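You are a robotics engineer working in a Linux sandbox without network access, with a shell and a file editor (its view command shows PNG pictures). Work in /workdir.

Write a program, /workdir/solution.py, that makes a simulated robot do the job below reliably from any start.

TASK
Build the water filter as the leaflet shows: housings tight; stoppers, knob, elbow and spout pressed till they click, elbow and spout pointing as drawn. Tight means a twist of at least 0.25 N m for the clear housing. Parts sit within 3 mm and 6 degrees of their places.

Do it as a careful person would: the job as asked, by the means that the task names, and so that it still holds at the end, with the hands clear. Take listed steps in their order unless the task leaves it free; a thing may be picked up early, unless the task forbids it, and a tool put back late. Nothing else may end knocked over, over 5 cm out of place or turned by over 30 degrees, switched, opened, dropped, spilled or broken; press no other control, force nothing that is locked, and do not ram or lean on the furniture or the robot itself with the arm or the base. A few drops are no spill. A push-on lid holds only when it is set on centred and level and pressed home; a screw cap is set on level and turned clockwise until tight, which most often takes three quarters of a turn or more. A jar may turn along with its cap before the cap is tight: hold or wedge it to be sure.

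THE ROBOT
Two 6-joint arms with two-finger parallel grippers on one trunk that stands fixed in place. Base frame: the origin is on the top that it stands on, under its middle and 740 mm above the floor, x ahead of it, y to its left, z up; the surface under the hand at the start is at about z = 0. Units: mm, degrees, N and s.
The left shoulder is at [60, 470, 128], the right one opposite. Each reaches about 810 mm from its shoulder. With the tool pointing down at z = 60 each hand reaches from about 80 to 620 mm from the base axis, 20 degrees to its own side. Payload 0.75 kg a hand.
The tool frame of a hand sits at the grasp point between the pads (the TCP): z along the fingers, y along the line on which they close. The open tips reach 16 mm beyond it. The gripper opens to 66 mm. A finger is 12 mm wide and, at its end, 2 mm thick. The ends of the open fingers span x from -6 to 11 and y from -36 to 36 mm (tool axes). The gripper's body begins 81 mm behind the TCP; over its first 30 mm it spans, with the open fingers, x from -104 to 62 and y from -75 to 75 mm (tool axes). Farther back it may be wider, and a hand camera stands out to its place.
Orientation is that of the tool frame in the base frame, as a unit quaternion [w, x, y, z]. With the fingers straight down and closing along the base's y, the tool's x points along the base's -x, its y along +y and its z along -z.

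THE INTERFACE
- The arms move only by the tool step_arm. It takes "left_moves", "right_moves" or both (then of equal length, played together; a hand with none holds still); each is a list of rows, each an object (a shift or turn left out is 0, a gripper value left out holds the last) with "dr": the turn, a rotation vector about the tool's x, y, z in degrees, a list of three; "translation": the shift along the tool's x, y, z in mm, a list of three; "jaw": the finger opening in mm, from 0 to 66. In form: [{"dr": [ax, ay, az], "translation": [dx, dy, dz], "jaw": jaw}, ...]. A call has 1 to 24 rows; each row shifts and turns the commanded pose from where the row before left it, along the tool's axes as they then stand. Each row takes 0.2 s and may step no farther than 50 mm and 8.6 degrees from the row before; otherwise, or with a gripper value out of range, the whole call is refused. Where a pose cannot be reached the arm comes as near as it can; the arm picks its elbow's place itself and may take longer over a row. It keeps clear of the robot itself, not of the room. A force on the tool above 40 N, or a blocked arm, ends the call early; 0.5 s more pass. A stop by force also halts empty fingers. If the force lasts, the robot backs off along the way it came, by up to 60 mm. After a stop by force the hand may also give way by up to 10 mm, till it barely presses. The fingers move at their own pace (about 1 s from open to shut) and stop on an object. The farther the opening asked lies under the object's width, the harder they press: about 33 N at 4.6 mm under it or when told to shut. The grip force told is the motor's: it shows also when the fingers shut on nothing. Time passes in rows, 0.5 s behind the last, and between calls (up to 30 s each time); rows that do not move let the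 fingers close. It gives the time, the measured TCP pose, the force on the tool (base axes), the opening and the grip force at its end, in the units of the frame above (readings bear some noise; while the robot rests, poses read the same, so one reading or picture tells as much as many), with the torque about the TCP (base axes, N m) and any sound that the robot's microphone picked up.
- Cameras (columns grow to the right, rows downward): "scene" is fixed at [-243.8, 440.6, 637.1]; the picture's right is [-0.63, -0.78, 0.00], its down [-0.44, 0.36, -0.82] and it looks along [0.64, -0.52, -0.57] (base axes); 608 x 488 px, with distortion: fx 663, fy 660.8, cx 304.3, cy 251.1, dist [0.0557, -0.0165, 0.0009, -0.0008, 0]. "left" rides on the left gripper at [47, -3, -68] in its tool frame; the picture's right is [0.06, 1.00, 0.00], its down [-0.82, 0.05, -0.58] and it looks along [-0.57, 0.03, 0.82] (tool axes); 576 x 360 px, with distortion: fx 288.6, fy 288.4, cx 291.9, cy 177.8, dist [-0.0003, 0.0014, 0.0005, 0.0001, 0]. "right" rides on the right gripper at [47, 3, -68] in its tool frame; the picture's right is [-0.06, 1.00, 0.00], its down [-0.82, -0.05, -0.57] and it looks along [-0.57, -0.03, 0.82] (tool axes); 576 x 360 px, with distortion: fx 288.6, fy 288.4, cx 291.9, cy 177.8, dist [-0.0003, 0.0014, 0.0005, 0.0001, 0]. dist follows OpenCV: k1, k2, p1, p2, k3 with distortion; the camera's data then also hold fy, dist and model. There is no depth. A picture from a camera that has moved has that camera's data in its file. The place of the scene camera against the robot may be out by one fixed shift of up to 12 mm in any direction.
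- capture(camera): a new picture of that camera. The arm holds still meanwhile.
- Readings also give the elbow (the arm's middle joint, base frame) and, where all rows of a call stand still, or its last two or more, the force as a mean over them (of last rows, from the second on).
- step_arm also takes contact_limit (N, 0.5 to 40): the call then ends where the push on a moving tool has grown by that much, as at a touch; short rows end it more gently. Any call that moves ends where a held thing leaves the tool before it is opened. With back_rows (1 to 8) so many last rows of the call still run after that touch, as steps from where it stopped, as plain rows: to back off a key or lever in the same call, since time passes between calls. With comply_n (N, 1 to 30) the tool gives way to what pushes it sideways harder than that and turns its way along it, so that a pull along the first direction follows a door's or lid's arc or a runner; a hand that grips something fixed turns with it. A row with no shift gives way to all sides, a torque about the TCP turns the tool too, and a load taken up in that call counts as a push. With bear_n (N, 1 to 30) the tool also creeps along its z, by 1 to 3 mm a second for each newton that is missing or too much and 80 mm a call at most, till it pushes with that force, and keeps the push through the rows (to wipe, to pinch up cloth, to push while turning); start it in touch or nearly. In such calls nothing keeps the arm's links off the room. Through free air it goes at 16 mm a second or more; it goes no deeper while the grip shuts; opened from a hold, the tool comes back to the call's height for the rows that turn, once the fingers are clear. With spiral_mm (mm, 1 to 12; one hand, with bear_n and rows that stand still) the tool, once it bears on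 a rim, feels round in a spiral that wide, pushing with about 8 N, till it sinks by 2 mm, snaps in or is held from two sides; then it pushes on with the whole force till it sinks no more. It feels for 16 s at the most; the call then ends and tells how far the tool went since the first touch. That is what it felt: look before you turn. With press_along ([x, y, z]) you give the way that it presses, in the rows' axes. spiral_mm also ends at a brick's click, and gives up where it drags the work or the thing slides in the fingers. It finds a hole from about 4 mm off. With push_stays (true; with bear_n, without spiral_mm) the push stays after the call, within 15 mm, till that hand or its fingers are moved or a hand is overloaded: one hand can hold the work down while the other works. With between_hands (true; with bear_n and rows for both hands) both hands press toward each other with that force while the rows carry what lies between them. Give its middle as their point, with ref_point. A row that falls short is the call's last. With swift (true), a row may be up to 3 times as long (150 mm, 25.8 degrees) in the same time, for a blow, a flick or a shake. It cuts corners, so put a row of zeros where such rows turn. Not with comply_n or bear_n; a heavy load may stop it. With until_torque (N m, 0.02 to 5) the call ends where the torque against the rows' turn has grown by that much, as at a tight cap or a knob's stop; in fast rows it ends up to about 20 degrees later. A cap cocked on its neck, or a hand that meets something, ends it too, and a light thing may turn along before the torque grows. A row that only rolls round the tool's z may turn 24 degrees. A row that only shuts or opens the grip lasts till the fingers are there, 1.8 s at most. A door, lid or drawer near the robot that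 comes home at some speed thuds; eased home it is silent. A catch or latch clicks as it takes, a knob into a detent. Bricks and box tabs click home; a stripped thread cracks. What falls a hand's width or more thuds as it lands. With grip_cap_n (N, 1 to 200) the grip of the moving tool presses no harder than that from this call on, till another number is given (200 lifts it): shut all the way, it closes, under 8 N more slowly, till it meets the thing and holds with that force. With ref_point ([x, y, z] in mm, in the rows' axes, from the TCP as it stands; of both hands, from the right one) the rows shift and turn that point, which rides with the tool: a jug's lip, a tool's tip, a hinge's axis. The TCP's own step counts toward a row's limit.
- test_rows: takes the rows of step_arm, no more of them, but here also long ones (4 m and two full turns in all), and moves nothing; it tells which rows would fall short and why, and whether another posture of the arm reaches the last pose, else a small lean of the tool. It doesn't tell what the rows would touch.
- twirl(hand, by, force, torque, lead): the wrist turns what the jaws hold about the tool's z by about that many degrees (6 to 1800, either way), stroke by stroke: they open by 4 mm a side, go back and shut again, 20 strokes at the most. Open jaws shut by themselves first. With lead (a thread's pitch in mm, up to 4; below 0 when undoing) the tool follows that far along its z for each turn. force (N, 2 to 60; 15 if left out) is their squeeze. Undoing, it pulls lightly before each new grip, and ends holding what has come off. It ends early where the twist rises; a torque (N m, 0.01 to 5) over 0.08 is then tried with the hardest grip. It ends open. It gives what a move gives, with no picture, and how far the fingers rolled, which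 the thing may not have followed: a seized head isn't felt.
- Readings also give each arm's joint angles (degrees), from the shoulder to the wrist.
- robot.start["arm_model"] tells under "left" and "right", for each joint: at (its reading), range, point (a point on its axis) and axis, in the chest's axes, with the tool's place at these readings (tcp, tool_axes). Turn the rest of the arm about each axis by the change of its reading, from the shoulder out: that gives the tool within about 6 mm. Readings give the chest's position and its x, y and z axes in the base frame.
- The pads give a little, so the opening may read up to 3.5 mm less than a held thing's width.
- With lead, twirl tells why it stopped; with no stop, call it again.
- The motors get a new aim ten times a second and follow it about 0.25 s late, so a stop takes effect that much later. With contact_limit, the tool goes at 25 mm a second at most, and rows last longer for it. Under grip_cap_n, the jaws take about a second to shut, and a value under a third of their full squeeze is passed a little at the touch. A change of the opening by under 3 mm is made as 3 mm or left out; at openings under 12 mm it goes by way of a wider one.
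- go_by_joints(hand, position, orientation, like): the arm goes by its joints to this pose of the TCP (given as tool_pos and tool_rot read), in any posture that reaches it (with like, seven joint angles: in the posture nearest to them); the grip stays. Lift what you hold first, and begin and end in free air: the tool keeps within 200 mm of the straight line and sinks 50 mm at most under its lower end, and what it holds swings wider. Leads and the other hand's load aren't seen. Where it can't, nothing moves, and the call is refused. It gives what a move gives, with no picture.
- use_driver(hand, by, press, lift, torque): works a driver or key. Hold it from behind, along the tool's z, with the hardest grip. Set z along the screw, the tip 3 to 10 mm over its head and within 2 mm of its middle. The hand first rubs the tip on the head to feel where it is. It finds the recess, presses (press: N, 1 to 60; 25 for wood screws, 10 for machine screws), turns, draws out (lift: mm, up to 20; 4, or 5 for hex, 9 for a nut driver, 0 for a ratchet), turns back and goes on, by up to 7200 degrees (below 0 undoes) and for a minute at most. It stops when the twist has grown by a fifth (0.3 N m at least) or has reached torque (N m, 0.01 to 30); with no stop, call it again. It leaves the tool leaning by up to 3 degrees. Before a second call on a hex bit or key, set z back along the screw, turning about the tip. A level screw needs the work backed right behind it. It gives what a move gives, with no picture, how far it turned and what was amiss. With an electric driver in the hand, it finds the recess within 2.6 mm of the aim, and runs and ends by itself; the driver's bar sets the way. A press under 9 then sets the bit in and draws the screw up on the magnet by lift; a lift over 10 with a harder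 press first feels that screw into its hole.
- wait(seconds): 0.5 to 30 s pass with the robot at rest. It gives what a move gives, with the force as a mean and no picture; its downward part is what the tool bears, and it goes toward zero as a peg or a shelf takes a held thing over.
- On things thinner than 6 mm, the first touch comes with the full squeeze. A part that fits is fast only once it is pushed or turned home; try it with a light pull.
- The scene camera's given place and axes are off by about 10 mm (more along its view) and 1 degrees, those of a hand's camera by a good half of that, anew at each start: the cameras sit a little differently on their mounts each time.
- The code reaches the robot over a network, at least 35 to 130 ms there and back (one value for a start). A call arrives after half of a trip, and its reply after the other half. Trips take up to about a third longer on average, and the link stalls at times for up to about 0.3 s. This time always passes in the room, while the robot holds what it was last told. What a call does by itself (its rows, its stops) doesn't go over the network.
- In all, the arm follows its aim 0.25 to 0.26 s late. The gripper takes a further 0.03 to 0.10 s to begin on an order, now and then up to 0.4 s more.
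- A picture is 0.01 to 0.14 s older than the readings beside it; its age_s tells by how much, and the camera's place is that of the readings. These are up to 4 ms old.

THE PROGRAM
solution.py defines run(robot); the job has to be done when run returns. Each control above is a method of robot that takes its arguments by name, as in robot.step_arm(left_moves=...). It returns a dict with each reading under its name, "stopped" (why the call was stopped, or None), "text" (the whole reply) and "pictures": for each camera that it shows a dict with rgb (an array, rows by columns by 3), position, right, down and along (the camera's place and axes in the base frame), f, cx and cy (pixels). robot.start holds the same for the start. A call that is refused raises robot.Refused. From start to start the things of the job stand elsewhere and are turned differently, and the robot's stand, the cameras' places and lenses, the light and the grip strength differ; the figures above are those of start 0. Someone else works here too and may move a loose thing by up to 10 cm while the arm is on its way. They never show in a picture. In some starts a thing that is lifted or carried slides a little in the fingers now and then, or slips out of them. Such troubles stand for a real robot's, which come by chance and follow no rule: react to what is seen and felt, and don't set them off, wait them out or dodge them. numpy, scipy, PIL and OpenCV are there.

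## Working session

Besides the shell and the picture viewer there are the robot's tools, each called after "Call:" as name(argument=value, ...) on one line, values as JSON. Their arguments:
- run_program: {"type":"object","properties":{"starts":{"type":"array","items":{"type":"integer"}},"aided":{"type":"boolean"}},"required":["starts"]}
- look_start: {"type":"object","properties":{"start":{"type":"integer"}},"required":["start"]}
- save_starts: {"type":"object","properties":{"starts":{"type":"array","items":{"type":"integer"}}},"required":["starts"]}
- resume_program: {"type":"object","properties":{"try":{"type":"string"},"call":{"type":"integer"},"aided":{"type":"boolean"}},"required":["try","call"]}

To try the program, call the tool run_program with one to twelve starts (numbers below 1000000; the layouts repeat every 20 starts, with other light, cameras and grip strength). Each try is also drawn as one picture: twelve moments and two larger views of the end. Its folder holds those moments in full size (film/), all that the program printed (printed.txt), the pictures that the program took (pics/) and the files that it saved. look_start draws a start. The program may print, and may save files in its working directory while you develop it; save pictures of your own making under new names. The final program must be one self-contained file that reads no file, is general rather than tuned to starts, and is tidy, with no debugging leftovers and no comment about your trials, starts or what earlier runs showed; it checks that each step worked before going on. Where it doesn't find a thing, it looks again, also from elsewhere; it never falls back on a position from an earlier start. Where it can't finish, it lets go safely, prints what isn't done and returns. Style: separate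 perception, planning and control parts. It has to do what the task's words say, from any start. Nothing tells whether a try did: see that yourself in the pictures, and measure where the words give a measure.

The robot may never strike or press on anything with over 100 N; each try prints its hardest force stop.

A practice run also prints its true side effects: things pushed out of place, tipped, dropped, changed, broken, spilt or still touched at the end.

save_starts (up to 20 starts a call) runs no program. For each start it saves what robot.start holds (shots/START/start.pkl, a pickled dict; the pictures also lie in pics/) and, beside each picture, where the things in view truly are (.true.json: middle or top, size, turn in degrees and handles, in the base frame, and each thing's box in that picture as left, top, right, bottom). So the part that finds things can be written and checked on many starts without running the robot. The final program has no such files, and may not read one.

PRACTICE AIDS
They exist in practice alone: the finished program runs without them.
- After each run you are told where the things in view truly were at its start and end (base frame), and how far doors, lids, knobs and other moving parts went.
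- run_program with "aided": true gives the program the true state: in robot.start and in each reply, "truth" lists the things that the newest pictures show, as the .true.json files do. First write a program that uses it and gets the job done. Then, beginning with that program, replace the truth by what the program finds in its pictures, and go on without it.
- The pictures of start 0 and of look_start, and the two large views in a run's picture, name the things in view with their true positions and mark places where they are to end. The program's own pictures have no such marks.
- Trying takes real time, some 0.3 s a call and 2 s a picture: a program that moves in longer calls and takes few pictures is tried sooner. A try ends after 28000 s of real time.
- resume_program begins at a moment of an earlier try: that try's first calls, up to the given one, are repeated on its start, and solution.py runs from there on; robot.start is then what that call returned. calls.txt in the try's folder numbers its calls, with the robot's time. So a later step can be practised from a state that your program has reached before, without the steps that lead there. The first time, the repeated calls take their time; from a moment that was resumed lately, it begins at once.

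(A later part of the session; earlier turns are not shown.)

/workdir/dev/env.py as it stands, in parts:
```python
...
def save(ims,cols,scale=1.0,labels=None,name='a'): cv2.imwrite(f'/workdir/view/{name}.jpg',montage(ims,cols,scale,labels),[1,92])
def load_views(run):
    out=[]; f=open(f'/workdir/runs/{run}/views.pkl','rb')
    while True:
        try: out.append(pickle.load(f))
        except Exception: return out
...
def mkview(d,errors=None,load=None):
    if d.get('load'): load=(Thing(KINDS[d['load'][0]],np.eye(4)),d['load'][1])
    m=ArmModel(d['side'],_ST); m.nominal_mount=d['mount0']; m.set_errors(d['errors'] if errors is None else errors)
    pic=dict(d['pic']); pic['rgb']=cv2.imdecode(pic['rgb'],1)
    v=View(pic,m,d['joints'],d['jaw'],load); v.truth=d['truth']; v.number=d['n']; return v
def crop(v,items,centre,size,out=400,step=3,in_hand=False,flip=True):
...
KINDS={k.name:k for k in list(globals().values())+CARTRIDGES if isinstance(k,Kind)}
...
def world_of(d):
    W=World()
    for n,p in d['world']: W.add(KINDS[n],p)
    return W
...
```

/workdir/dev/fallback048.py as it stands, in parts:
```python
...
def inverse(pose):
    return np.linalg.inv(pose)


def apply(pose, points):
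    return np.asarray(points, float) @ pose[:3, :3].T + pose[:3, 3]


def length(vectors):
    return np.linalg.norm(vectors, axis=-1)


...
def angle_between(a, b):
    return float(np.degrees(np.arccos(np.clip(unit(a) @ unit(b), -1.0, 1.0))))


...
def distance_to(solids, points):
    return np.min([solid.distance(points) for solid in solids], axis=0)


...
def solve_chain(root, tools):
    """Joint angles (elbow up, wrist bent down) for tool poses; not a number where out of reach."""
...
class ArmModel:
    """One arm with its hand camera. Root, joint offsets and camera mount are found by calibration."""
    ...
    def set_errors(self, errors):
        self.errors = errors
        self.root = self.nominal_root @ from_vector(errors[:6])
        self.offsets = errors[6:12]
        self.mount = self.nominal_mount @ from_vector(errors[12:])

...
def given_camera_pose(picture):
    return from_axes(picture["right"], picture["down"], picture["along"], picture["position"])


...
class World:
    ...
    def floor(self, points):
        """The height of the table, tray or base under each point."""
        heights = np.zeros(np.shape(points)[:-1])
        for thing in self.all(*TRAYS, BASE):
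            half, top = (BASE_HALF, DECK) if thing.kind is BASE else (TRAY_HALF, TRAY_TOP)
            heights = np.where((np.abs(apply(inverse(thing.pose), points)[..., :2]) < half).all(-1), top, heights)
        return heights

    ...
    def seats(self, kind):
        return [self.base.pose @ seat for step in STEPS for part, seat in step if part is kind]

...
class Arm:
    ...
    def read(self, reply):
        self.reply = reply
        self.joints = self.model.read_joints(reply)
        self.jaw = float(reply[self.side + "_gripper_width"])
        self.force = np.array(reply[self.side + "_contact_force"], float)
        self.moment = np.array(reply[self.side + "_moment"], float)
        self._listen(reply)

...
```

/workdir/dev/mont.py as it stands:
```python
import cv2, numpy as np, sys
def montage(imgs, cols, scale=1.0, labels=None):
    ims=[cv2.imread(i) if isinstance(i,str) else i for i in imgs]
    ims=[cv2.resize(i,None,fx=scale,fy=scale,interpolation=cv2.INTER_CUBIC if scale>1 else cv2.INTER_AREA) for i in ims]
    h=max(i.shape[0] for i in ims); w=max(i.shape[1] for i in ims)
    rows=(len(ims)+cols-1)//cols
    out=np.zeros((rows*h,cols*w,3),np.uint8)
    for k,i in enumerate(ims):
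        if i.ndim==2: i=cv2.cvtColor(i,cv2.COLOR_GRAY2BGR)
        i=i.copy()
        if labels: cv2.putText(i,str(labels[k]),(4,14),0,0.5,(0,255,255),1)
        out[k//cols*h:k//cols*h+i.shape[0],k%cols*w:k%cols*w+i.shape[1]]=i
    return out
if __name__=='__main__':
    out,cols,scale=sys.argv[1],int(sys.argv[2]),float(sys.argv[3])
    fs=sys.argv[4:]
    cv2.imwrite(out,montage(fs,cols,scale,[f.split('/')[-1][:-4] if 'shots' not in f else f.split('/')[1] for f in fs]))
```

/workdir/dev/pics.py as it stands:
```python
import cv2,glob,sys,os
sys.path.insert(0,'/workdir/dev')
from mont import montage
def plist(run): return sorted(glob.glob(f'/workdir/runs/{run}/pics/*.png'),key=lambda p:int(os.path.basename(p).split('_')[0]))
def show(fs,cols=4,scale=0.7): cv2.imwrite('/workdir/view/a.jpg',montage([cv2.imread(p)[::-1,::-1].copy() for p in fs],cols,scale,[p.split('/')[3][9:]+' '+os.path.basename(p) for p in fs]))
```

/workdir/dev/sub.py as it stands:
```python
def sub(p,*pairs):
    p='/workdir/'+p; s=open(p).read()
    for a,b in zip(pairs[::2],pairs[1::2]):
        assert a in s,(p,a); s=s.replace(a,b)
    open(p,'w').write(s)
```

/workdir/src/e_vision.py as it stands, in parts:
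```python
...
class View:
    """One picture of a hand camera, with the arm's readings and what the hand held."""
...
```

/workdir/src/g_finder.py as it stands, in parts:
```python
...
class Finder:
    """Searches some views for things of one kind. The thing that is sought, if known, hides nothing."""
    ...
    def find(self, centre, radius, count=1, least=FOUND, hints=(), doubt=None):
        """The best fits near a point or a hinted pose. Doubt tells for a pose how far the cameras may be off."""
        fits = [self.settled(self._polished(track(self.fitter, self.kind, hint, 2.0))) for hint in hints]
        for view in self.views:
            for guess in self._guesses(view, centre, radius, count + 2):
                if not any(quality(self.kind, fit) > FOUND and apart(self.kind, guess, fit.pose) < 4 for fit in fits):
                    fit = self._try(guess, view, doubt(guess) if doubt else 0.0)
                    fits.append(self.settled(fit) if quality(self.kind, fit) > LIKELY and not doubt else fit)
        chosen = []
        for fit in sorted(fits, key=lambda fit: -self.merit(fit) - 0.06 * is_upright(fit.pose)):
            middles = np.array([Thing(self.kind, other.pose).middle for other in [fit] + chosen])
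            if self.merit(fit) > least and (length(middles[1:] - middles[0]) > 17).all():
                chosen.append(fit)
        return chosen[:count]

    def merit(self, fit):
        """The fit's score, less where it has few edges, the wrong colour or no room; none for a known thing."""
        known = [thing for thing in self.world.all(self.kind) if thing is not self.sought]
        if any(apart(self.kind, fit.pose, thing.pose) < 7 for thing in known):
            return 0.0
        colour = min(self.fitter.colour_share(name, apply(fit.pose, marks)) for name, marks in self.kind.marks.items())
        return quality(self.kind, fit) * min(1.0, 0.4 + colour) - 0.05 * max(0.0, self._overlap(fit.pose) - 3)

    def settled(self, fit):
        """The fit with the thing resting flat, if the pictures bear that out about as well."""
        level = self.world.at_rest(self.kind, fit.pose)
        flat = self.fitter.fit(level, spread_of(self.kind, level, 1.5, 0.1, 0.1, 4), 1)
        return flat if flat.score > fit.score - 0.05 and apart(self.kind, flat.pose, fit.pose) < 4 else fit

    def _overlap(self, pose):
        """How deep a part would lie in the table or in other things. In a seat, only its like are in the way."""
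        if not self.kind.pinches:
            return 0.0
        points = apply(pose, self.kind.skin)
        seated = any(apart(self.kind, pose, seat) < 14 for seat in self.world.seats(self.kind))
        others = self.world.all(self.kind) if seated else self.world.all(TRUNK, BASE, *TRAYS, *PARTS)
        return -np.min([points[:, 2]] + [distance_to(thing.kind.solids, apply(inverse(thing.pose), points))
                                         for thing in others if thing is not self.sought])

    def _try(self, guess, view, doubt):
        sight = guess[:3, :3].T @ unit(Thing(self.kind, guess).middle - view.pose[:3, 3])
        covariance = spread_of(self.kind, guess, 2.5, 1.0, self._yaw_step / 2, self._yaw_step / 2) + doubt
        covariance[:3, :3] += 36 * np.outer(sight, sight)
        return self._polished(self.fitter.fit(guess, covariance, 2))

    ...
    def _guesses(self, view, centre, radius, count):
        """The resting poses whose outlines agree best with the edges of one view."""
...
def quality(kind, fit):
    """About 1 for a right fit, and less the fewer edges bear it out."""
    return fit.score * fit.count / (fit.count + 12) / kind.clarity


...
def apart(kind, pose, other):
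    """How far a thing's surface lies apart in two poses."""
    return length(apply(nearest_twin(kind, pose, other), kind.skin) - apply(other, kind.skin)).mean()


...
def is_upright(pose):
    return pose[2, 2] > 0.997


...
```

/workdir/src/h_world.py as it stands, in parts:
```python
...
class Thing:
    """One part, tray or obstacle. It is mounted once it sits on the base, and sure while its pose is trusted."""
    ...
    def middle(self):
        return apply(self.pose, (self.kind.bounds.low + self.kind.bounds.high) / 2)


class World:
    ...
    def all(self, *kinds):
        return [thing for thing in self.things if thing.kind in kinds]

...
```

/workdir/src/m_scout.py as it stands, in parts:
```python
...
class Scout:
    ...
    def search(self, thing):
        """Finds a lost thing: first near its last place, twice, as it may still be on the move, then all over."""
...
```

View /workdir/view/a.jpg

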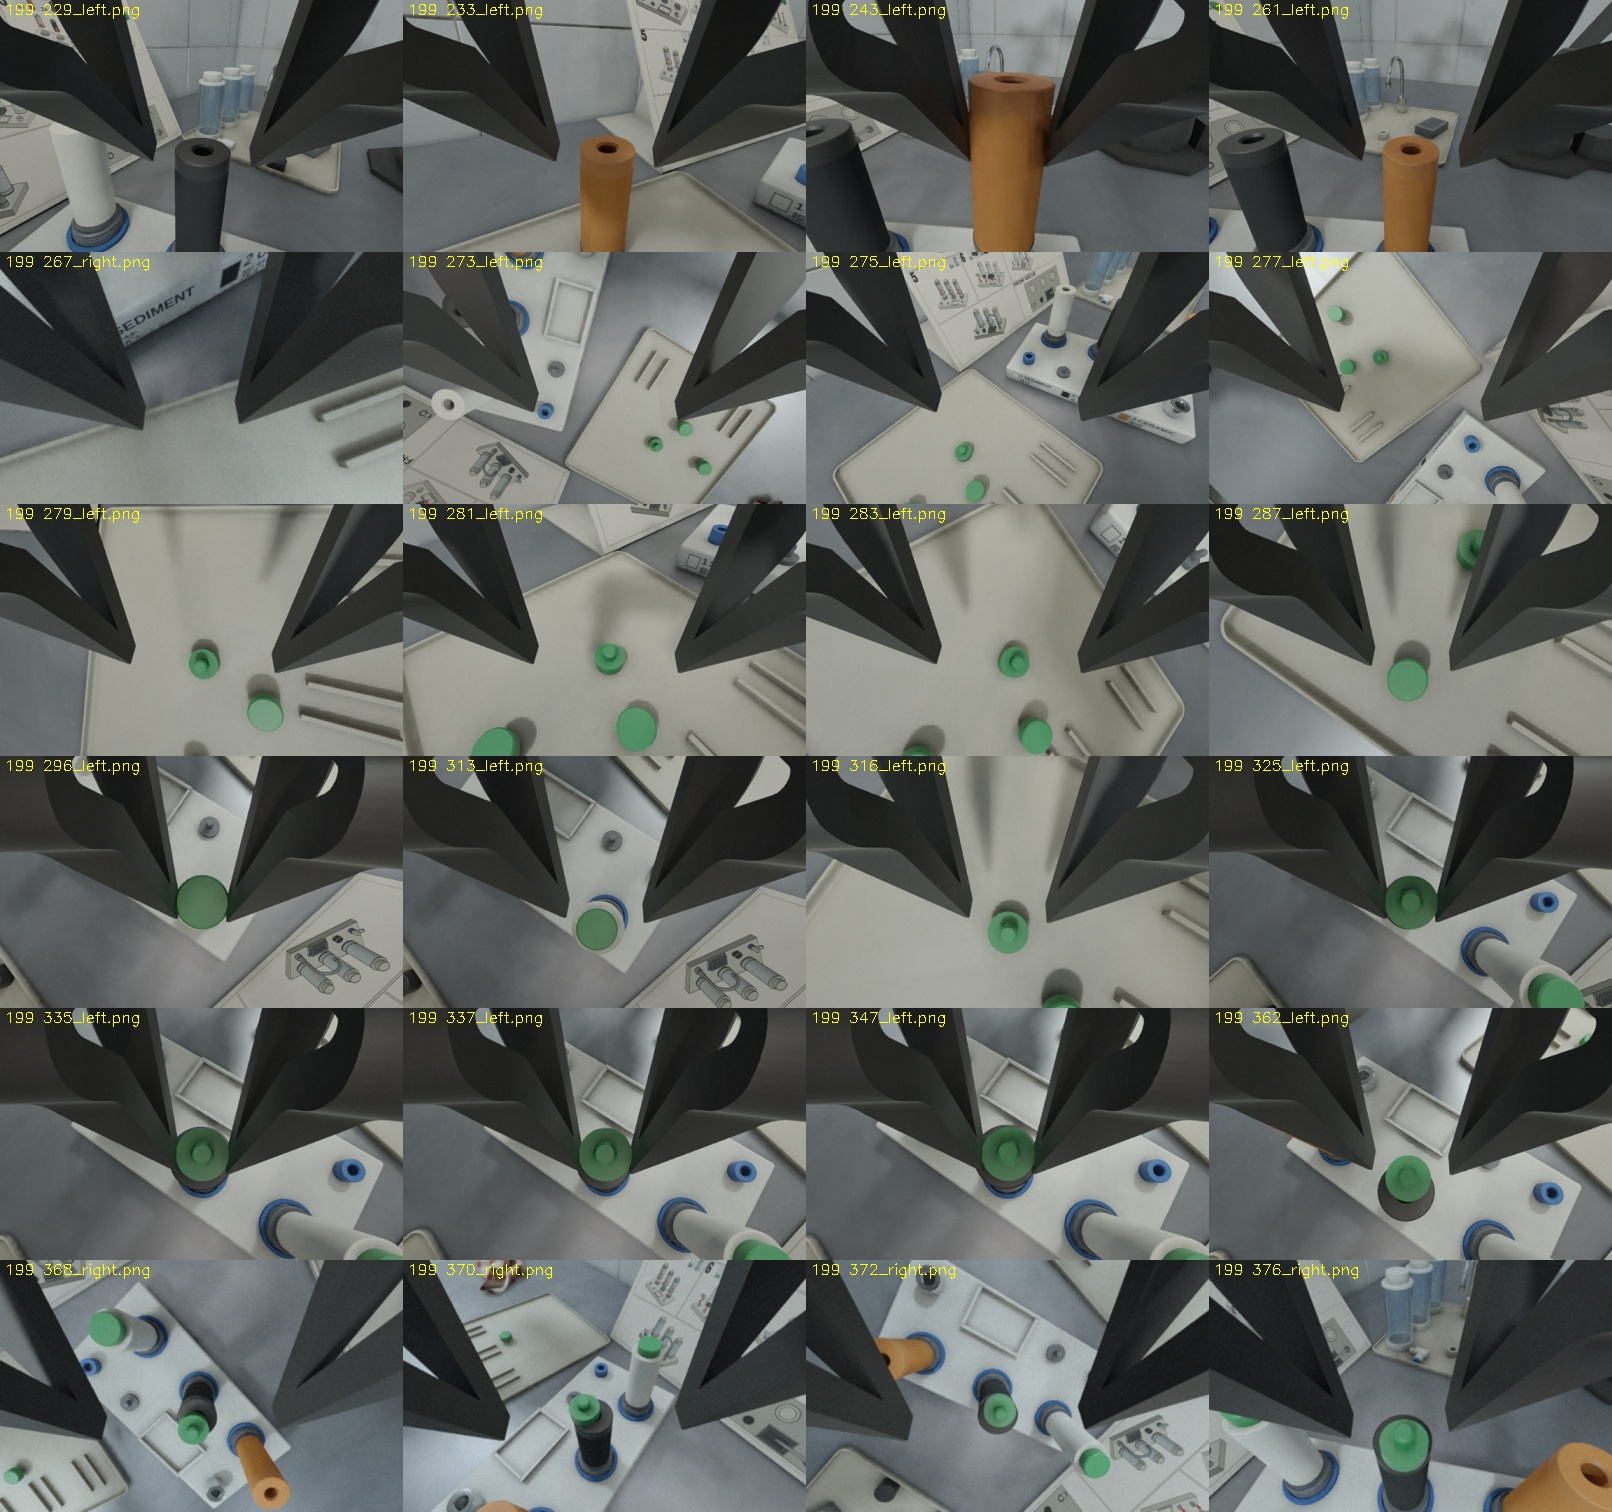

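```bash
cd /workdir && cat >> dev/env.py <<'E'
def relook(run,name,V,jaw=66.0):
    side='left' if 'left' in name else 'right'; d=[d for d in V if d['side']==side][-1]
    m=ArmModel(side,_ST); m.nominal_mount=d['mount0']; m.set_errors(d['errors']); p=f'/workdir/runs/{run}/pics/{name}'
    j=json.load(open(p+'.json')); j['rgb']=cv2.imread(p+'.png')[:,:,::-1]
    return View(j,m,solve_chain(m.nominal_root,given_camera_pose(j)@inverse(m.nominal_mount)),jaw)
E
cat > /tmp/a.py <<'E'
exec(open('/workdir/dev/env.py').read())
V=load_views('050_start199')
d=[d for d in V if d['call']>235][0]; W=world_of(d)
for t in W.things: print(t.kind.name,t.middle)
for names,c in ((['273_left','275_left','277_left'],None),(['279_left','281_left','283_left'],None)):
    vs=[relook('048_start199',n,V) for n in names]
    t=min(W.all(STOPPER),key=lambda t:t.middle[1]); F=Finder(W,STOPPER,vs,t)
    fits=[]
    for v in vs:
        for g in F._guesses(v,np.array([361,160,13.]),40,3):
            f=F._try(g,v,0.0); s=F.settled(f); fits.append(s)
            print(f'{F.merit(s):.2f} q{quality(STOPPER,s):.2f} n{s.count} ov{F._overlap(s.pose):.1f}',Thing(STOPPER,s.pose).middle,round(angle_between(s.pose[:3,2],UP)),s is not f)
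    print()
up=max([f for f in fits if f.pose[2,2]>.9],key=F.merit); dn=max([f for f in fits if f.pose[2,2]<-.9],key=F.merit)
save([crop(v,[(STOPPER.solids,f.pose)] if f else [],Thing(STOPPER,dn.pose).middle,60) for f in (None,up,dn) for v in vs],3)
E
python3 /tmp/a.py; cat src/h_world.py; sed -n 1,110p src/b_shapes.py
```

```text
trunk [ 55.98   0.   450.  ]
unexplored space [350.  -75.   87.5]
leaflet [616.4    0.   190.82]
base [299.38 -80.21  33.5 ]
left tray [350.04 190.75  -1.21]
white cartridge [399.79 -88.74  95.  ]
black cartridge [ 307.72 -113.1    94.82]
orange cartridge [ 216.86 -138.88   93.63]
ring [ 308.5  -114.31   34.92]
ring [ 215.98 -139.1    35.28]
ring [400.47 -88.67  34.77]
stopper [320.37 205.26  12.97]
stopper [362.29  84.27  12.85]
stopper [362.83 276.77  12.95]
right tray [ 352.32 -448.34    7.19]
housing [ 449.83 -364.8    72.09]
housing [ 450.57 -448.42   71.92]
housing [ 451.08 -532.37   71.96]
drip catcher [ 261.64 -450.49   14.  ]
knob [ 301.07 -338.05   12.79]
spout [ 365.21 -493.04   77.05]
elbow [ 402.55 -338.35   13.  ]
0.80 q0.82 n86 ov3.3 [371.5  181.96   5.75] 2 False
0.56 q0.56 n108 ov2.3 [373.79 183.62   7.96] 77 False
0.81 q0.81 n93 ov1.0 [372.19 184.55   8.36] 44 False
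0.75 q0.77 n92 ov3.3 [369.22 183.07   6.57] 29 False
0.74 q0.74 n98 ov2.6 [372.   180.41   7.37] 35 False
0.76 q0.76 n159 ov-4.0 [371.59 182.16  12.95] 180 True
0.81 q0.81 n85 ov1.7 [371.35 182.44   7.58] 4 False
0.56 q0.56 n98 ov2.2 [374.21 181.7    7.73] 69 False
0.76 q0.76 n88 ov2.5 [371.39 180.47   7.49] 32 False
0.77 q0.77 n90 ov2.4 [372.48 183.88   7.3 ] 40 False
0.70 q0.70 n99 ov1.6 [369.29 181.44   8.32] 35 False
0.77 q0.77 n159 ov-4.0 [371.54 182.19  12.95] 180 True
0.75 q0.83 n86 ov4.5 [371.84 181.87   4.84] 6 False
0.74 q0.75 n92 ov3.2 [369.12 183.39   6.72] 30 False
0.82 q0.82 n95 ov1.0 [372.01 184.6    8.42] 43 False
0.78 q0.78 n94 ov2.2 [371.21 180.44   7.57] 34 False
0.77 q0.77 n159 ov-4.0 [371.54 182.19  12.95] 180 True

0.97 q0.97 n188 ov2.7 [371.26 182.35   6.31] 0 False
0.89 q0.89 n188 ov2.9 [371.23 183.53   6.73] 12 False
0.76 q0.76 n204 ov1.3 [373.19 181.3    8.12] 44 False
0.93 q0.93 n189 ov2.7 [370.82 182.7    6.7 ] 5 False
0.84 q0.84 n329 ov-4.0 [371.32 182.39  12.99] 180 True
0.97 q0.97 n187 ov2.7 [371.27 182.37   6.29] 0 False
0.62 q0.62 n216 ov-0.4 [372.55 181.03  10.02] 60 False
0.76 q0.76 n204 ov1.3 [373.21 181.28   8.1 ] 44 False
0.79 q0.79 n209 ov2.2 [370.34 181.27   7.84] 24 False
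0.88 q0.88 n191 ov2.9 [371.53 183.41   6.83] 14 False
0.84 q0.84 n329 ov-4.0 [371.31 182.39  12.99] 180 True
0.97 q0.97 n188 ov2.7 [371.27 182.35   6.3 ] 0 False
0.75 q0.75 n203 ov1.2 [372.75 180.97   8.4 ] 44 False
0.80 q0.80 n207 ov2.3 [370.34 181.26   7.81] 24 False
0.89 q0.89 n188 ov2.9 [371.15 183.61   6.81] 12 False
0.84 q0.84 n329 ov-4.0 [371.32 182.39  12.99] 180 True



# =============================================================================
# Planning, part one: what stands where, and how near an arm comes to it.
# =============================================================================

FINGER_TIP = 15.7
TABLE_GIVE = 2.0
FAR_ENOUGH = 30.0
LEAFLET = Kind("leaflet", [Box((0, -900, -80), (500, 900, 0))])
TRUNK = Kind("trunk", [post(0, 0, 0, 900, 65)] + [post(60, y, 0, 95, 125) for y in (-470, 470)])
PARKED_ARM = [Box((-130, -60, -60), (60, 60, 350)), Box((-130, -75, 235), (380, 75, 520))]
HAND_SOLIDS = [Box((-6, -9, -10), (12, 9, 16)), Box((-20, -24, -40), (18, 24, -10)),
               Box((-26, -38, -73), (26, 38, -40)), Box((-18, -75, -98), (18, 75, -73)),
               Box((18, -18, -98), (64, 18, -68)), Box((-108, -26, -136), (30, 26, -95))]
UNEXPLORED = Kind("unexplored space", [Box((100, -750, 0), (600, 600, 175))])


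class Thing:
    """One part, tray or obstacle. It is mounted once it sits on the base, and sure while its pose is trusted."""

    def __init__(self, kind, pose):
        self.kind, self.pose = kind, pose
        self.mounted, self.clicked, self.sure = False, False, True

    @property
    def middle(self):
        return apply(self.pose, (self.kind.bounds.low + self.kind.bounds.high) / 2)


class World:
    """All things that have been found. Until the table is explored, the space over it counts as taken."""

    def __init__(self):
        self.things, self.still_arms = [Thing(TRUNK, np.eye(4))], []
        self.unexplored = self.add(UNEXPLORED, np.eye(4))
        self.leaflet = self.add(LEAFLET, shift(450) @ turn(y=-58))

    def add(self, kind, pose):
        self.things.append(Thing(kind, pose))
        return self.things[-1]

    def all(self, *kinds):
        return [thing for thing in self.things if thing.kind in kinds]

    @property
    def base(self):
        return self.all(BASE)[0]

    def mark_explored(self):
        """Frees the space over the table. The leaflet leans against the wall right behind the trays."""
        self.things.remove(self.unexplored)
        self.leaflet.pose[0, 3] = np.mean([tray.pose[0, 3] for tray in self.all(*TRAYS)]) + TRAY_HALF[0] - 5

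    def move(self, moved, pose):
        """Gives a thing a new pose. Trays and base stay level, and the base takes along what is mounted on it."""
        change = (pose if moved.kind.pinches else self.at_rest(moved.kind, pose)) @ inverse(moved.pose)
        for thing in self.things:
            if thing is moved or (thing.mounted and moved.kind is BASE):
                thing.pose = change @ thing.pose

    def floor(self, points):
        """The height of the table, tray or base under each point."""
        heights = np.zeros(np.shape(points)[:-1])
        for thing in self.all(*TRAYS, BASE):
            half, top = (BASE_HALF, DECK) if thing.kind is BASE else (TRAY_HALF, TRAY_TOP)
            heights = np.where((np.abs(apply(inverse(thing.pose), points)[..., :2]) < half).all(-1), top, heights)
        return heights

    def at_rest(self, kind, pose):
        """The pose nearest to this one in which such a thing rests flat on a floor or rack."""
        rest = min(kind.rests, key=lambda rest: angle_between(rest[2, :3], pose[2, :3]))
        middle, up = Thing(kind, pose).middle, pose[:3, :3] @ rest[2, :3]
        level = shift(*middle) @ turn(*unit(np.cross(up, UP)) * angle_between(up, UP)) @ shift(*-middle) @ pose
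        floors = [self.floor(middle) if kind.pinches else 0.0] + [RING_RACKS[0][2], NECK_TOP] * (kind is RING)
        level[2, 3] = rest[2, 3] + min(floors, key=lambda floor: abs(floor + rest[2, 3] - level[2, 3]))
        return level

    def sunk(self, kind, pose):
        """How deep a pose that is measured too low would put a part in its floor."""
        skin = apply(pose, kind.skin)
        return np.clip(self.floor(skin.mean(0)) - skin[:, 2].min(), 0, 5)

    def seats(self, kind):
        return [self.base.pose @ seat for step in STEPS for part, seat in step if part is kind]

    def blockers(self, *skip):
        """The things that may hide others."""
        return [thing for thing in self.all(BASE, *PARTS) + self.still_arms if thing not in skip]

    def loose(self, *kinds):
        return [thing for thing in self.all(*kinds) if not thing.mounted]

    def gaps(self, balls, skip=None, floor=True):
        """The free space round each ball (x, y, z, radius), up to FAR_ENOUGH. It may leave out the floors."""
        points, radii = balls[..., :3].reshape(-1, 3), balls[..., 3].ravel()
        gaps = np.full(len(points), FAR_ENOUGH)
        if floor:
            gaps = np.minimum(gaps, points[:, 2] + TABLE_GIVE - radii)
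        for thing in self.things + self.still_arms:
            if thing is skip:
                continue
            bounds = thing.kind.bounds
            top = apply(thing.pose, bounds.skin())[:, 2].max()
            near = np.flatnonzero(points[:, 2] - radii < top + gaps)
            local = apply(inverse(thing.pose), points[near])
            close = bounds.distance(local) - radii[near] < gaps[near]
            near, local = near[close], local[close]
            if len(near):
                solids = [solid for solid in thing.kind.solids if floor or solid is not TRAY_SOLIDS[0]]
                gaps[near] = np.minimum(gaps[near], distance_to(solids, local) - radii[near])
        return gaps.reshape(balls.shape[:-1])

    def depth_of(self, thing, pose):
        """How far the thing has to rise from this pose to be free of all that is round it."""
        rises = np.arange(0.0, 160.0, 4.0)
        points = apply(pose, thing.kind.skin) + rises[:, None, None] * UP
        free = self.gaps(as_balls(points), thing).min(1) > 3.5
        return max(0.0, rises[free.argmax()] - 4.0)


def arm_as_thing(model, joints):
    """An arm that holds still, as a thing in the way and in the sight of the other one."""
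    links = model.links(joints)
    line = [apply(inverse(links[5]), links[number][:3, 3]) for number in (1, 2, 4)] + [(0, 0, -136)]
    return Thing(Kind("arm", HAND_SOLIDS + [Cylinder(a, b, 55) for a, b in zip(line, line[1:])]), links[5])


def as_balls(points, radius=0.0):
    return np.concatenate([points, np.full(np.shape(points)[:-1] + (1,), radius)], -1)


def finger_balls():
    """Balls along the four long edges of a finger; y counts outward from the pad."""
    balls = []
    for back in (0.8, 5, 10, 16, 23, 31, 40, 50, 60):
        radius = 0.9 + 0.1 * back
        balls += [(x, y, FINGER_TIP - back, radius)
                  for x in (-1.8 - 0.36 * back + radius, 8.3 + 0.2 * back - radius)
                  for y in (0.1 * back + radius, 2.0 + 0.44 * back - radius)]
    return np.array(balls + [(16, 20, -53, 13), (-16, 20, -53, 14), (8, 28, -66, 14), (-16, 30, -66, 16)])


FINGER_BALLS = finger_balls()
PALM_BALLS = np.array(
    [(x, y, -85.5, 13) for x in (-6, 6) for y in range(-63, 64, 14)]
    + [(*corner, 5) for corner in grid_of((-14, 14), (-71, 71), (-94, -77))]
    + [(51, y, -83, 17) for y in (-8, 8)] + [(x, y, -113, 23) for x in (-91, -72) for y in (-6, 6)]
    + [(28, 0, -98, 18), (-13, 0, -118, 36), (0, 0, -155, 40), (0, 0, -195, 42)], float)
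LINK_BALLS = {1: np.array([(0, 0, 160, 45), (0, 0, 225, 45), (15, 0, 290, 50)], float),
              2: np.array([(0, 0, z, 45) for z in range(0, 300, 45)], float)}


def hand_balls(jaw):
    finger = FINGER_BALLS + (0, jaw / 2, 0, 0)
    return np.vstack([finger, finger * (1, -1, 1, 1), PALM_BALLS])


def carried(poses, balls):
    """These balls as each of many poses carries them."""
    points = balls[:, :3] @ np.swapaxes(poses[..., :3, :3], -1, -2) + poses[..., None, :3, 3]
    return np.concatenate([points, np.broadcast_to(balls[:, 3:], points.shape[:-1] + (1,))], -1)


def arm_gaps(world, model, joints, hand, skip=None, floor=True):
    """The least free space round the whole arm for each row of joint angles, with the other arm parked."""
    links = model.links(joints)
    balls = np.concatenate([carried(links[number], balls) for number, balls in {**LINK_BALLS, 5: hand}.items()], -2)
    to_other_arm = distance_to(PARKED_ARM, balls[..., :3] - model.root[:3, 3] * (1, -1, 1)) - balls[..., 3]
    return np.minimum(world.gaps(balls, skip, floor), to_other_arm).min(-1)


# =============================================================================
# Shapes: solids, the outlines that they show to an eye, and what they hide.
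# =============================================================================

class Cylinder:
    """A cylinder from end a to end b. It may show its rims ("a", "b") and its sides ("s").

    With a bore it is a tube; "A" and "B" are then the bore's rims. Only a tube that
    is open can be seen through. A soft rim "b" is rounded and shows only against the background.
    A glossy side mirrors the background where the eye grazes it, and rim "a" does not show there.
    """

    def __init__(self, a, b, radius, shows="abs", bore=0.0, is_open=False, soft=0.0, glossy=False, hides=True):
        self.a, self.b = np.array(a, float), np.array(b, float)
        self.radius, self.bore, self.shows = radius, bore, shows
        self.is_open, self.soft, self.glossy, self.hides = is_open, soft, glossy, hides
        self.height = length(self.b - self.a)
        self.axis = (self.b - self.a) / self.height
        self.u = unit(np.cross(self.axis, np.eye(3)[np.argmin(np.abs(self.axis))]))
        self.v = np.cross(self.axis, self.u)

    def _circle(self, middle, radius, spacing):
        angles = np.linspace(0, 2 * np.pi, max(12, int(2 * np.pi * radius / spacing)), endpoint=False)
        cos, sin = np.cos(angles)[:, None], np.sin(angles)[:, None]
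        return middle + radius * (cos * self.u + sin * self.v), cos * self.v - sin * self.u

    def outline(self, eye, spacing):
        rims = {"a": (self.a, self.radius), "b": (self.b, self.radius),
                "A": (self.a, self.bore), "B": (self.b, self.bore)}
        pieces = []
        for name in filter(rims.get, self.shows):
            points, tangents = self._circle(*rims[name], spacing)
            if name == "b" and self.soft:
                points, tangents = rounded(points, tangents, unit(points - self.b), self.axis, self.soft, eye)
            if name == "a" and self.glossy:
                steep = np.abs((unit(points - self.a) * unit(eye - points)).sum(1)) > 0.3
                points, tangents = points[steep], tangents[steep]
            pieces.append((points, tangents))
        across = eye - self.a - ((eye - self.a) @ self.axis) * self.axis
        if "s" in self.shows and length(across) > 1.05 * self.radius:
            cos = self.radius / length(across)
            count = max(1, int(self.height / spacing))
            along = self.a + np.outer((np.arange(count) + 0.5) / count, self.b - self.a)
            for sign in (-1, 1):
                out = cos * unit(across) + sign * np.sqrt(1 - cos ** 2) * np.cross(self.axis, unit(across))
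                pieces.append((along + self.radius * out, np.tile(self.axis, (count, 1))))
        return pieces

    def _within(self, radius, start, rays):
        """The stretch of each ray that lies within this radius of the axis."""
        flat_start = start - (start @ self.axis) * self.axis
        flat = rays - np.outer(rays @ self.axis, self.axis)
        a, b = (flat * flat).sum(1) + 1e-12, flat @ flat_start
        root = np.sqrt(np.maximum(b * b - a * (flat_start @ flat_start - radius ** 2), 0.0))
        return (-b - root) / a, (-b + root) / a

    def blocks(self, eye, points, grow):
        start, rays = eye - self.a, points - eye
        rise = rays @ self.axis + 1e-12
        ends = (np.array([[-grow], [self.height + grow]]) - start @ self.axis) / rise
        near, far = self._within(self.radius + grow, start, rays)
        near = np.maximum(np.maximum(near, ends.min(0)), 0.0)
        far = np.minimum(np.minimum(far, ends.max(0)), 1.0)
        blocked = far > near
        if self.is_open:
            hole_near, hole_far = self._within(self.bore - grow, start, rays)
            blocked &= (near < hole_near) | (far > hole_far)
        return blocked

    def distance(self, points):
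        along = (points - self.a) @ self.axis
        radial = length(points - self.a - along[..., None] * self.axis) - self.radius
        beyond = np.abs(along - self.height / 2) - self.height / 2
        outside = np.hypot(np.maximum(radial, 0), np.maximum(beyond, 0))
        return outside + np.minimum(np.maximum(radial, beyond), 0)

    def skin(self):
        middles = np.linspace(self.a, self.b, 2 + int(self.height / 25))
        return np.vstack([middles] + [self._circle(middle, self.radius, 99)[0][::2] for middle in middles])


class Box:
    """A box between two corners. It may show its top ("t"), foot ("f") and upright ("u") edges."""

    def __init__(self, low, high, shows="tfu", soft=0.0, hides=True):
        self.low, self.high = np.array(low, float), np.array(high, float)
        self.shows, self.soft, self.hides = shows, soft, hides

    def outline(self, eye, spacing):
        (x0, y0, z0), (x1, y1, z1) = self.low, self.high
        corners = [(x0, y0), (x1, y0), (x1, y1), (x0, y1)]
        faces = np.array([(0, -1, 0), (1, 0, 0), (0, 1, 0), (-1, 0, 0)], float)
        pieces = []
        for k, (here, there) in enumerate(zip(corners, corners[1:] + corners[:1])):
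            edges = {"t": ((*here, z1), (*there, z1), UP), "f": ((*here, z0), (*there, z0), -UP),
                     "u": ((*here, z0), (*here, z1), faces[k - 1])}
            for start, end, other_face in map(edges.get, self.shows):
                piece = straight_piece(start, end, spacing)
                pieces.append(rounded(*piece, faces[k], other_face, self.soft, eye) if self.soft else piece)
        return pieces

    def blocks(self, eye, points, grow):
        rays = points - eye + 1e-12
        first, second = (self.low - grow - eye) / rays, (self.high + grow - eye) / rays
        near, far = np.minimum(first, second).max(1), np.maximum(first, second).min(1)
        return np.minimum(far, 1.0) > np.maximum(near, 0.0)

    def distance(self, points):
```

```bash
cd /workdir && cat > /tmp/e.py <<'E'
exec(open('/workdir/dev/sub.py').read())
sub('src/g_finder.py','''        for fit in sorted(fits, key=lambda fit: -self.merit(fit) - 0.06 * is_upright(fit.pose)):
''','''        for fit in sorted(fits, key=self._rank, reverse=True):
''','''    def settled(self, fit):
''','''    def _rank(self, fit):
        """Of fits with about the same merit, the upright one and the one that explains more edges come first."""
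        return self.merit(fit) + 0.06 * is_upright(fit.pose) + 0.3 * np.log(1 + fit.score * fit.count)

    def settled(self, fit):
''','''        return -np.min([points[:, 2]] + [distance_to(thing.kind.solids, apply(inverse(thing.pose), points))
                                         for thing in others if thing is not self.sought])
''','''        heights = points[:, 2] - np.minimum(self.world.floor(points), TRAY_TOP)
        return -np.min([heights] + [distance_to(thing.kind.solids, apply(inverse(thing.pose), points))
                                    for thing in others if thing is not self.sought])
''')
E
python3 /tmp/e.py; cat > dev/refind.py <<'E'
exec(open('/workdir/dev/env.py').read())
import re
part=int(sys.argv[1]); skip=sys.argv[2:]; n=0
for r in sorted(os.listdir('/workdir/runs'))[part::2]:
    if int(r[:3])<38 or r=='049_start215' or not os.path.exists(f'/workdir/runs/{r}/views.pkl'): continue
    V={d['n']:d for d in load_views(r)}; L=open(f'/workdir/runs/{r}/log.txt').read().split('\n')
    for i,l in enumerate(L):
        m=re.search(r"find v(\d+) r30 ([a-z ]+) \['([\d.]+) +\[(.*?)\] y(\S+) t(\d+)",l)
        if not m or m[2] in skip or 'tray' in m[2] or m[2]=='base': continue
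        k=int(m[1]); kind=KINDS[m[2]]; c=np.array(m[4].split(),float)
        try:
            W=world_of(V[k]); t=min(W.all(kind),key=lambda t:length(t.middle-c)); vs=[mkview(V[j]) for j in (k-2,k-1,k) if V[j]['tag']=='look_at']
        except Exception as e: continue
        F=Finder(W,kind,vs,t); f=F.find(t.middle,30,hints=[t.pose]+[s for s in W.seats(kind) if apart(kind,s,t.pose)<15]); n+=1
        if not f: print(r,l,'-> NONE',flush=True); continue
        mid=Thing(kind,f[0].pose).middle; tilt=angle_between(f[0].pose[:3,2],UP)
        if length(mid-c)>2 or abs(tilt-float(m[6]))>6: print(r,l,'->',f'{F.merit(f[0]):.2f}',mid,round(tilt),[x[x.find('TRUE'):] for x in L[i:i+4] if 'EXAMINE' in x][:1],flush=True)
print('done',n)
E
(python3 dev/refind.py 0 spout > /tmp/o1 2>&1 & python3 dev/refind.py 1 spout > /tmp/o2 2>&1; wait); cat /tmp/o1 /tmp/o2
```

```text
done 92
050_start199 [581]   find v62 r30 drip catcher ['0.83  [ 269.7 -412.2   14.1] y-109 t0'] -> 1.14 [ 274.23 -398.95   14.09] 0 ['TRUE [ 269. -399.   14.] y71.0 t0']
done 94
```

```bash
cd /workdir && cat > /tmp/a.py <<'E'
exec(open('/workdir/dev/env.py').read())
V=load_views('050_start199')
d=[d for d in V if d['call']>235][0]; W=world_of(d)
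t=min(W.all(STOPPER),key=lambda t:t.middle[1])
for names,c in ((['273_left','275_left','277_left'],(361,160,13.)),(['279_left','281_left','283_left'],(361,160,13.)),(['368_right','370_right','372_right'],(307,-113,140.))):
    vs=[relook('048_start199',n,V) for n in names]
    F=Finder(W,STOPPER,vs,t)
    for f in F.find(np.array(c),40,1,LIKELY,hints=W.seats(STOPPER)[1:2]): print(f'{F.merit(f):.2f}',Thing(STOPPER,f.pose).middle,round(angle_between(f.pose[:3,2],UP)))
exec(open('/workdir/dev/pics.py').read())
P=plist('048_start213'); P=[p for p in P if 600<=int(os.path.basename(p).split('_')[0])]
print([os.path.basename(p) for p in P]); show(P[4:44],5,0.6)
E
python3 /tmp/a.py
```

```text
0.76 [371.59 182.16  12.95] 180
0.84 [371.32 182.39  12.99] 180
0.86 [ 304.94 -109.72  141.3 ] 0
['635_right.png', '647_right.png', '658_right.png', '664_right.png', '675_right.png', '696_right.png', '700_right.png', '702_right.png', '704_right.png', '708_right.png', '723_right.png', '735_right.png', '739_right.png', '750_right.png', '762_right.png', '768_right.png', '770_right.png', '772_right.png', '778_right.png', '789_right.png', '801_right.png', '807_right.png', '822_right.png', '833_right.png', '837_right.png', '839_right.png', '841_right.png', '846_left.png', '860_left.png', '862_left.png', '864_left.png', '866_left.png', '868_left.png', '870_left.png', '873_right.png', '875_right.png', '877_right.png', '882_left.png', '892_left.png', '903_left.png', '909_right.png', '911_right.png', '913_right.png', '918_right.png', '920_right.png', '922_right.png', '926_left.png', '937_left.png', '949_left.png', '956_right.png', '967_right.png', '981_right.png', '987_right.png', '997_right.png', '1008_right.png', '1015_right.png', '1019_right.png', '1024_right.png', '1026_right.png', '1029_right.png',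 '1041_right.png', '1043_right.png', '1045_right.png', '1048_right.png', '1050_right.png', '1052_right.png', '1056_right.png', '1059_right.png', '1061_right.png', '1064_right.png', '1066_right.png', '1068_right.png', '1074_right.png', '1086_right.png', '1096_right.png', '1098_right.png', '1111_right.png', '1116_right.png', '1118_right.png', '1120_right.png', '1125_right.png', '1133_right.png', '1144_right.png', '1146_right.png', '1156_right.png', '1158_right.png', '1168_right.png', '1170_right.png', '1179_right.png', '1181_right.png', '1193_right.png', '1195_right.png', '1207_right.png', '1210_left.png', '1212_left.png', '1215_left.png', '1219_left.png', '1222_left.png', '1225_left.png', '1232_right.png', '1236_right.png', '1238_right.png', '1240_right.png']
```

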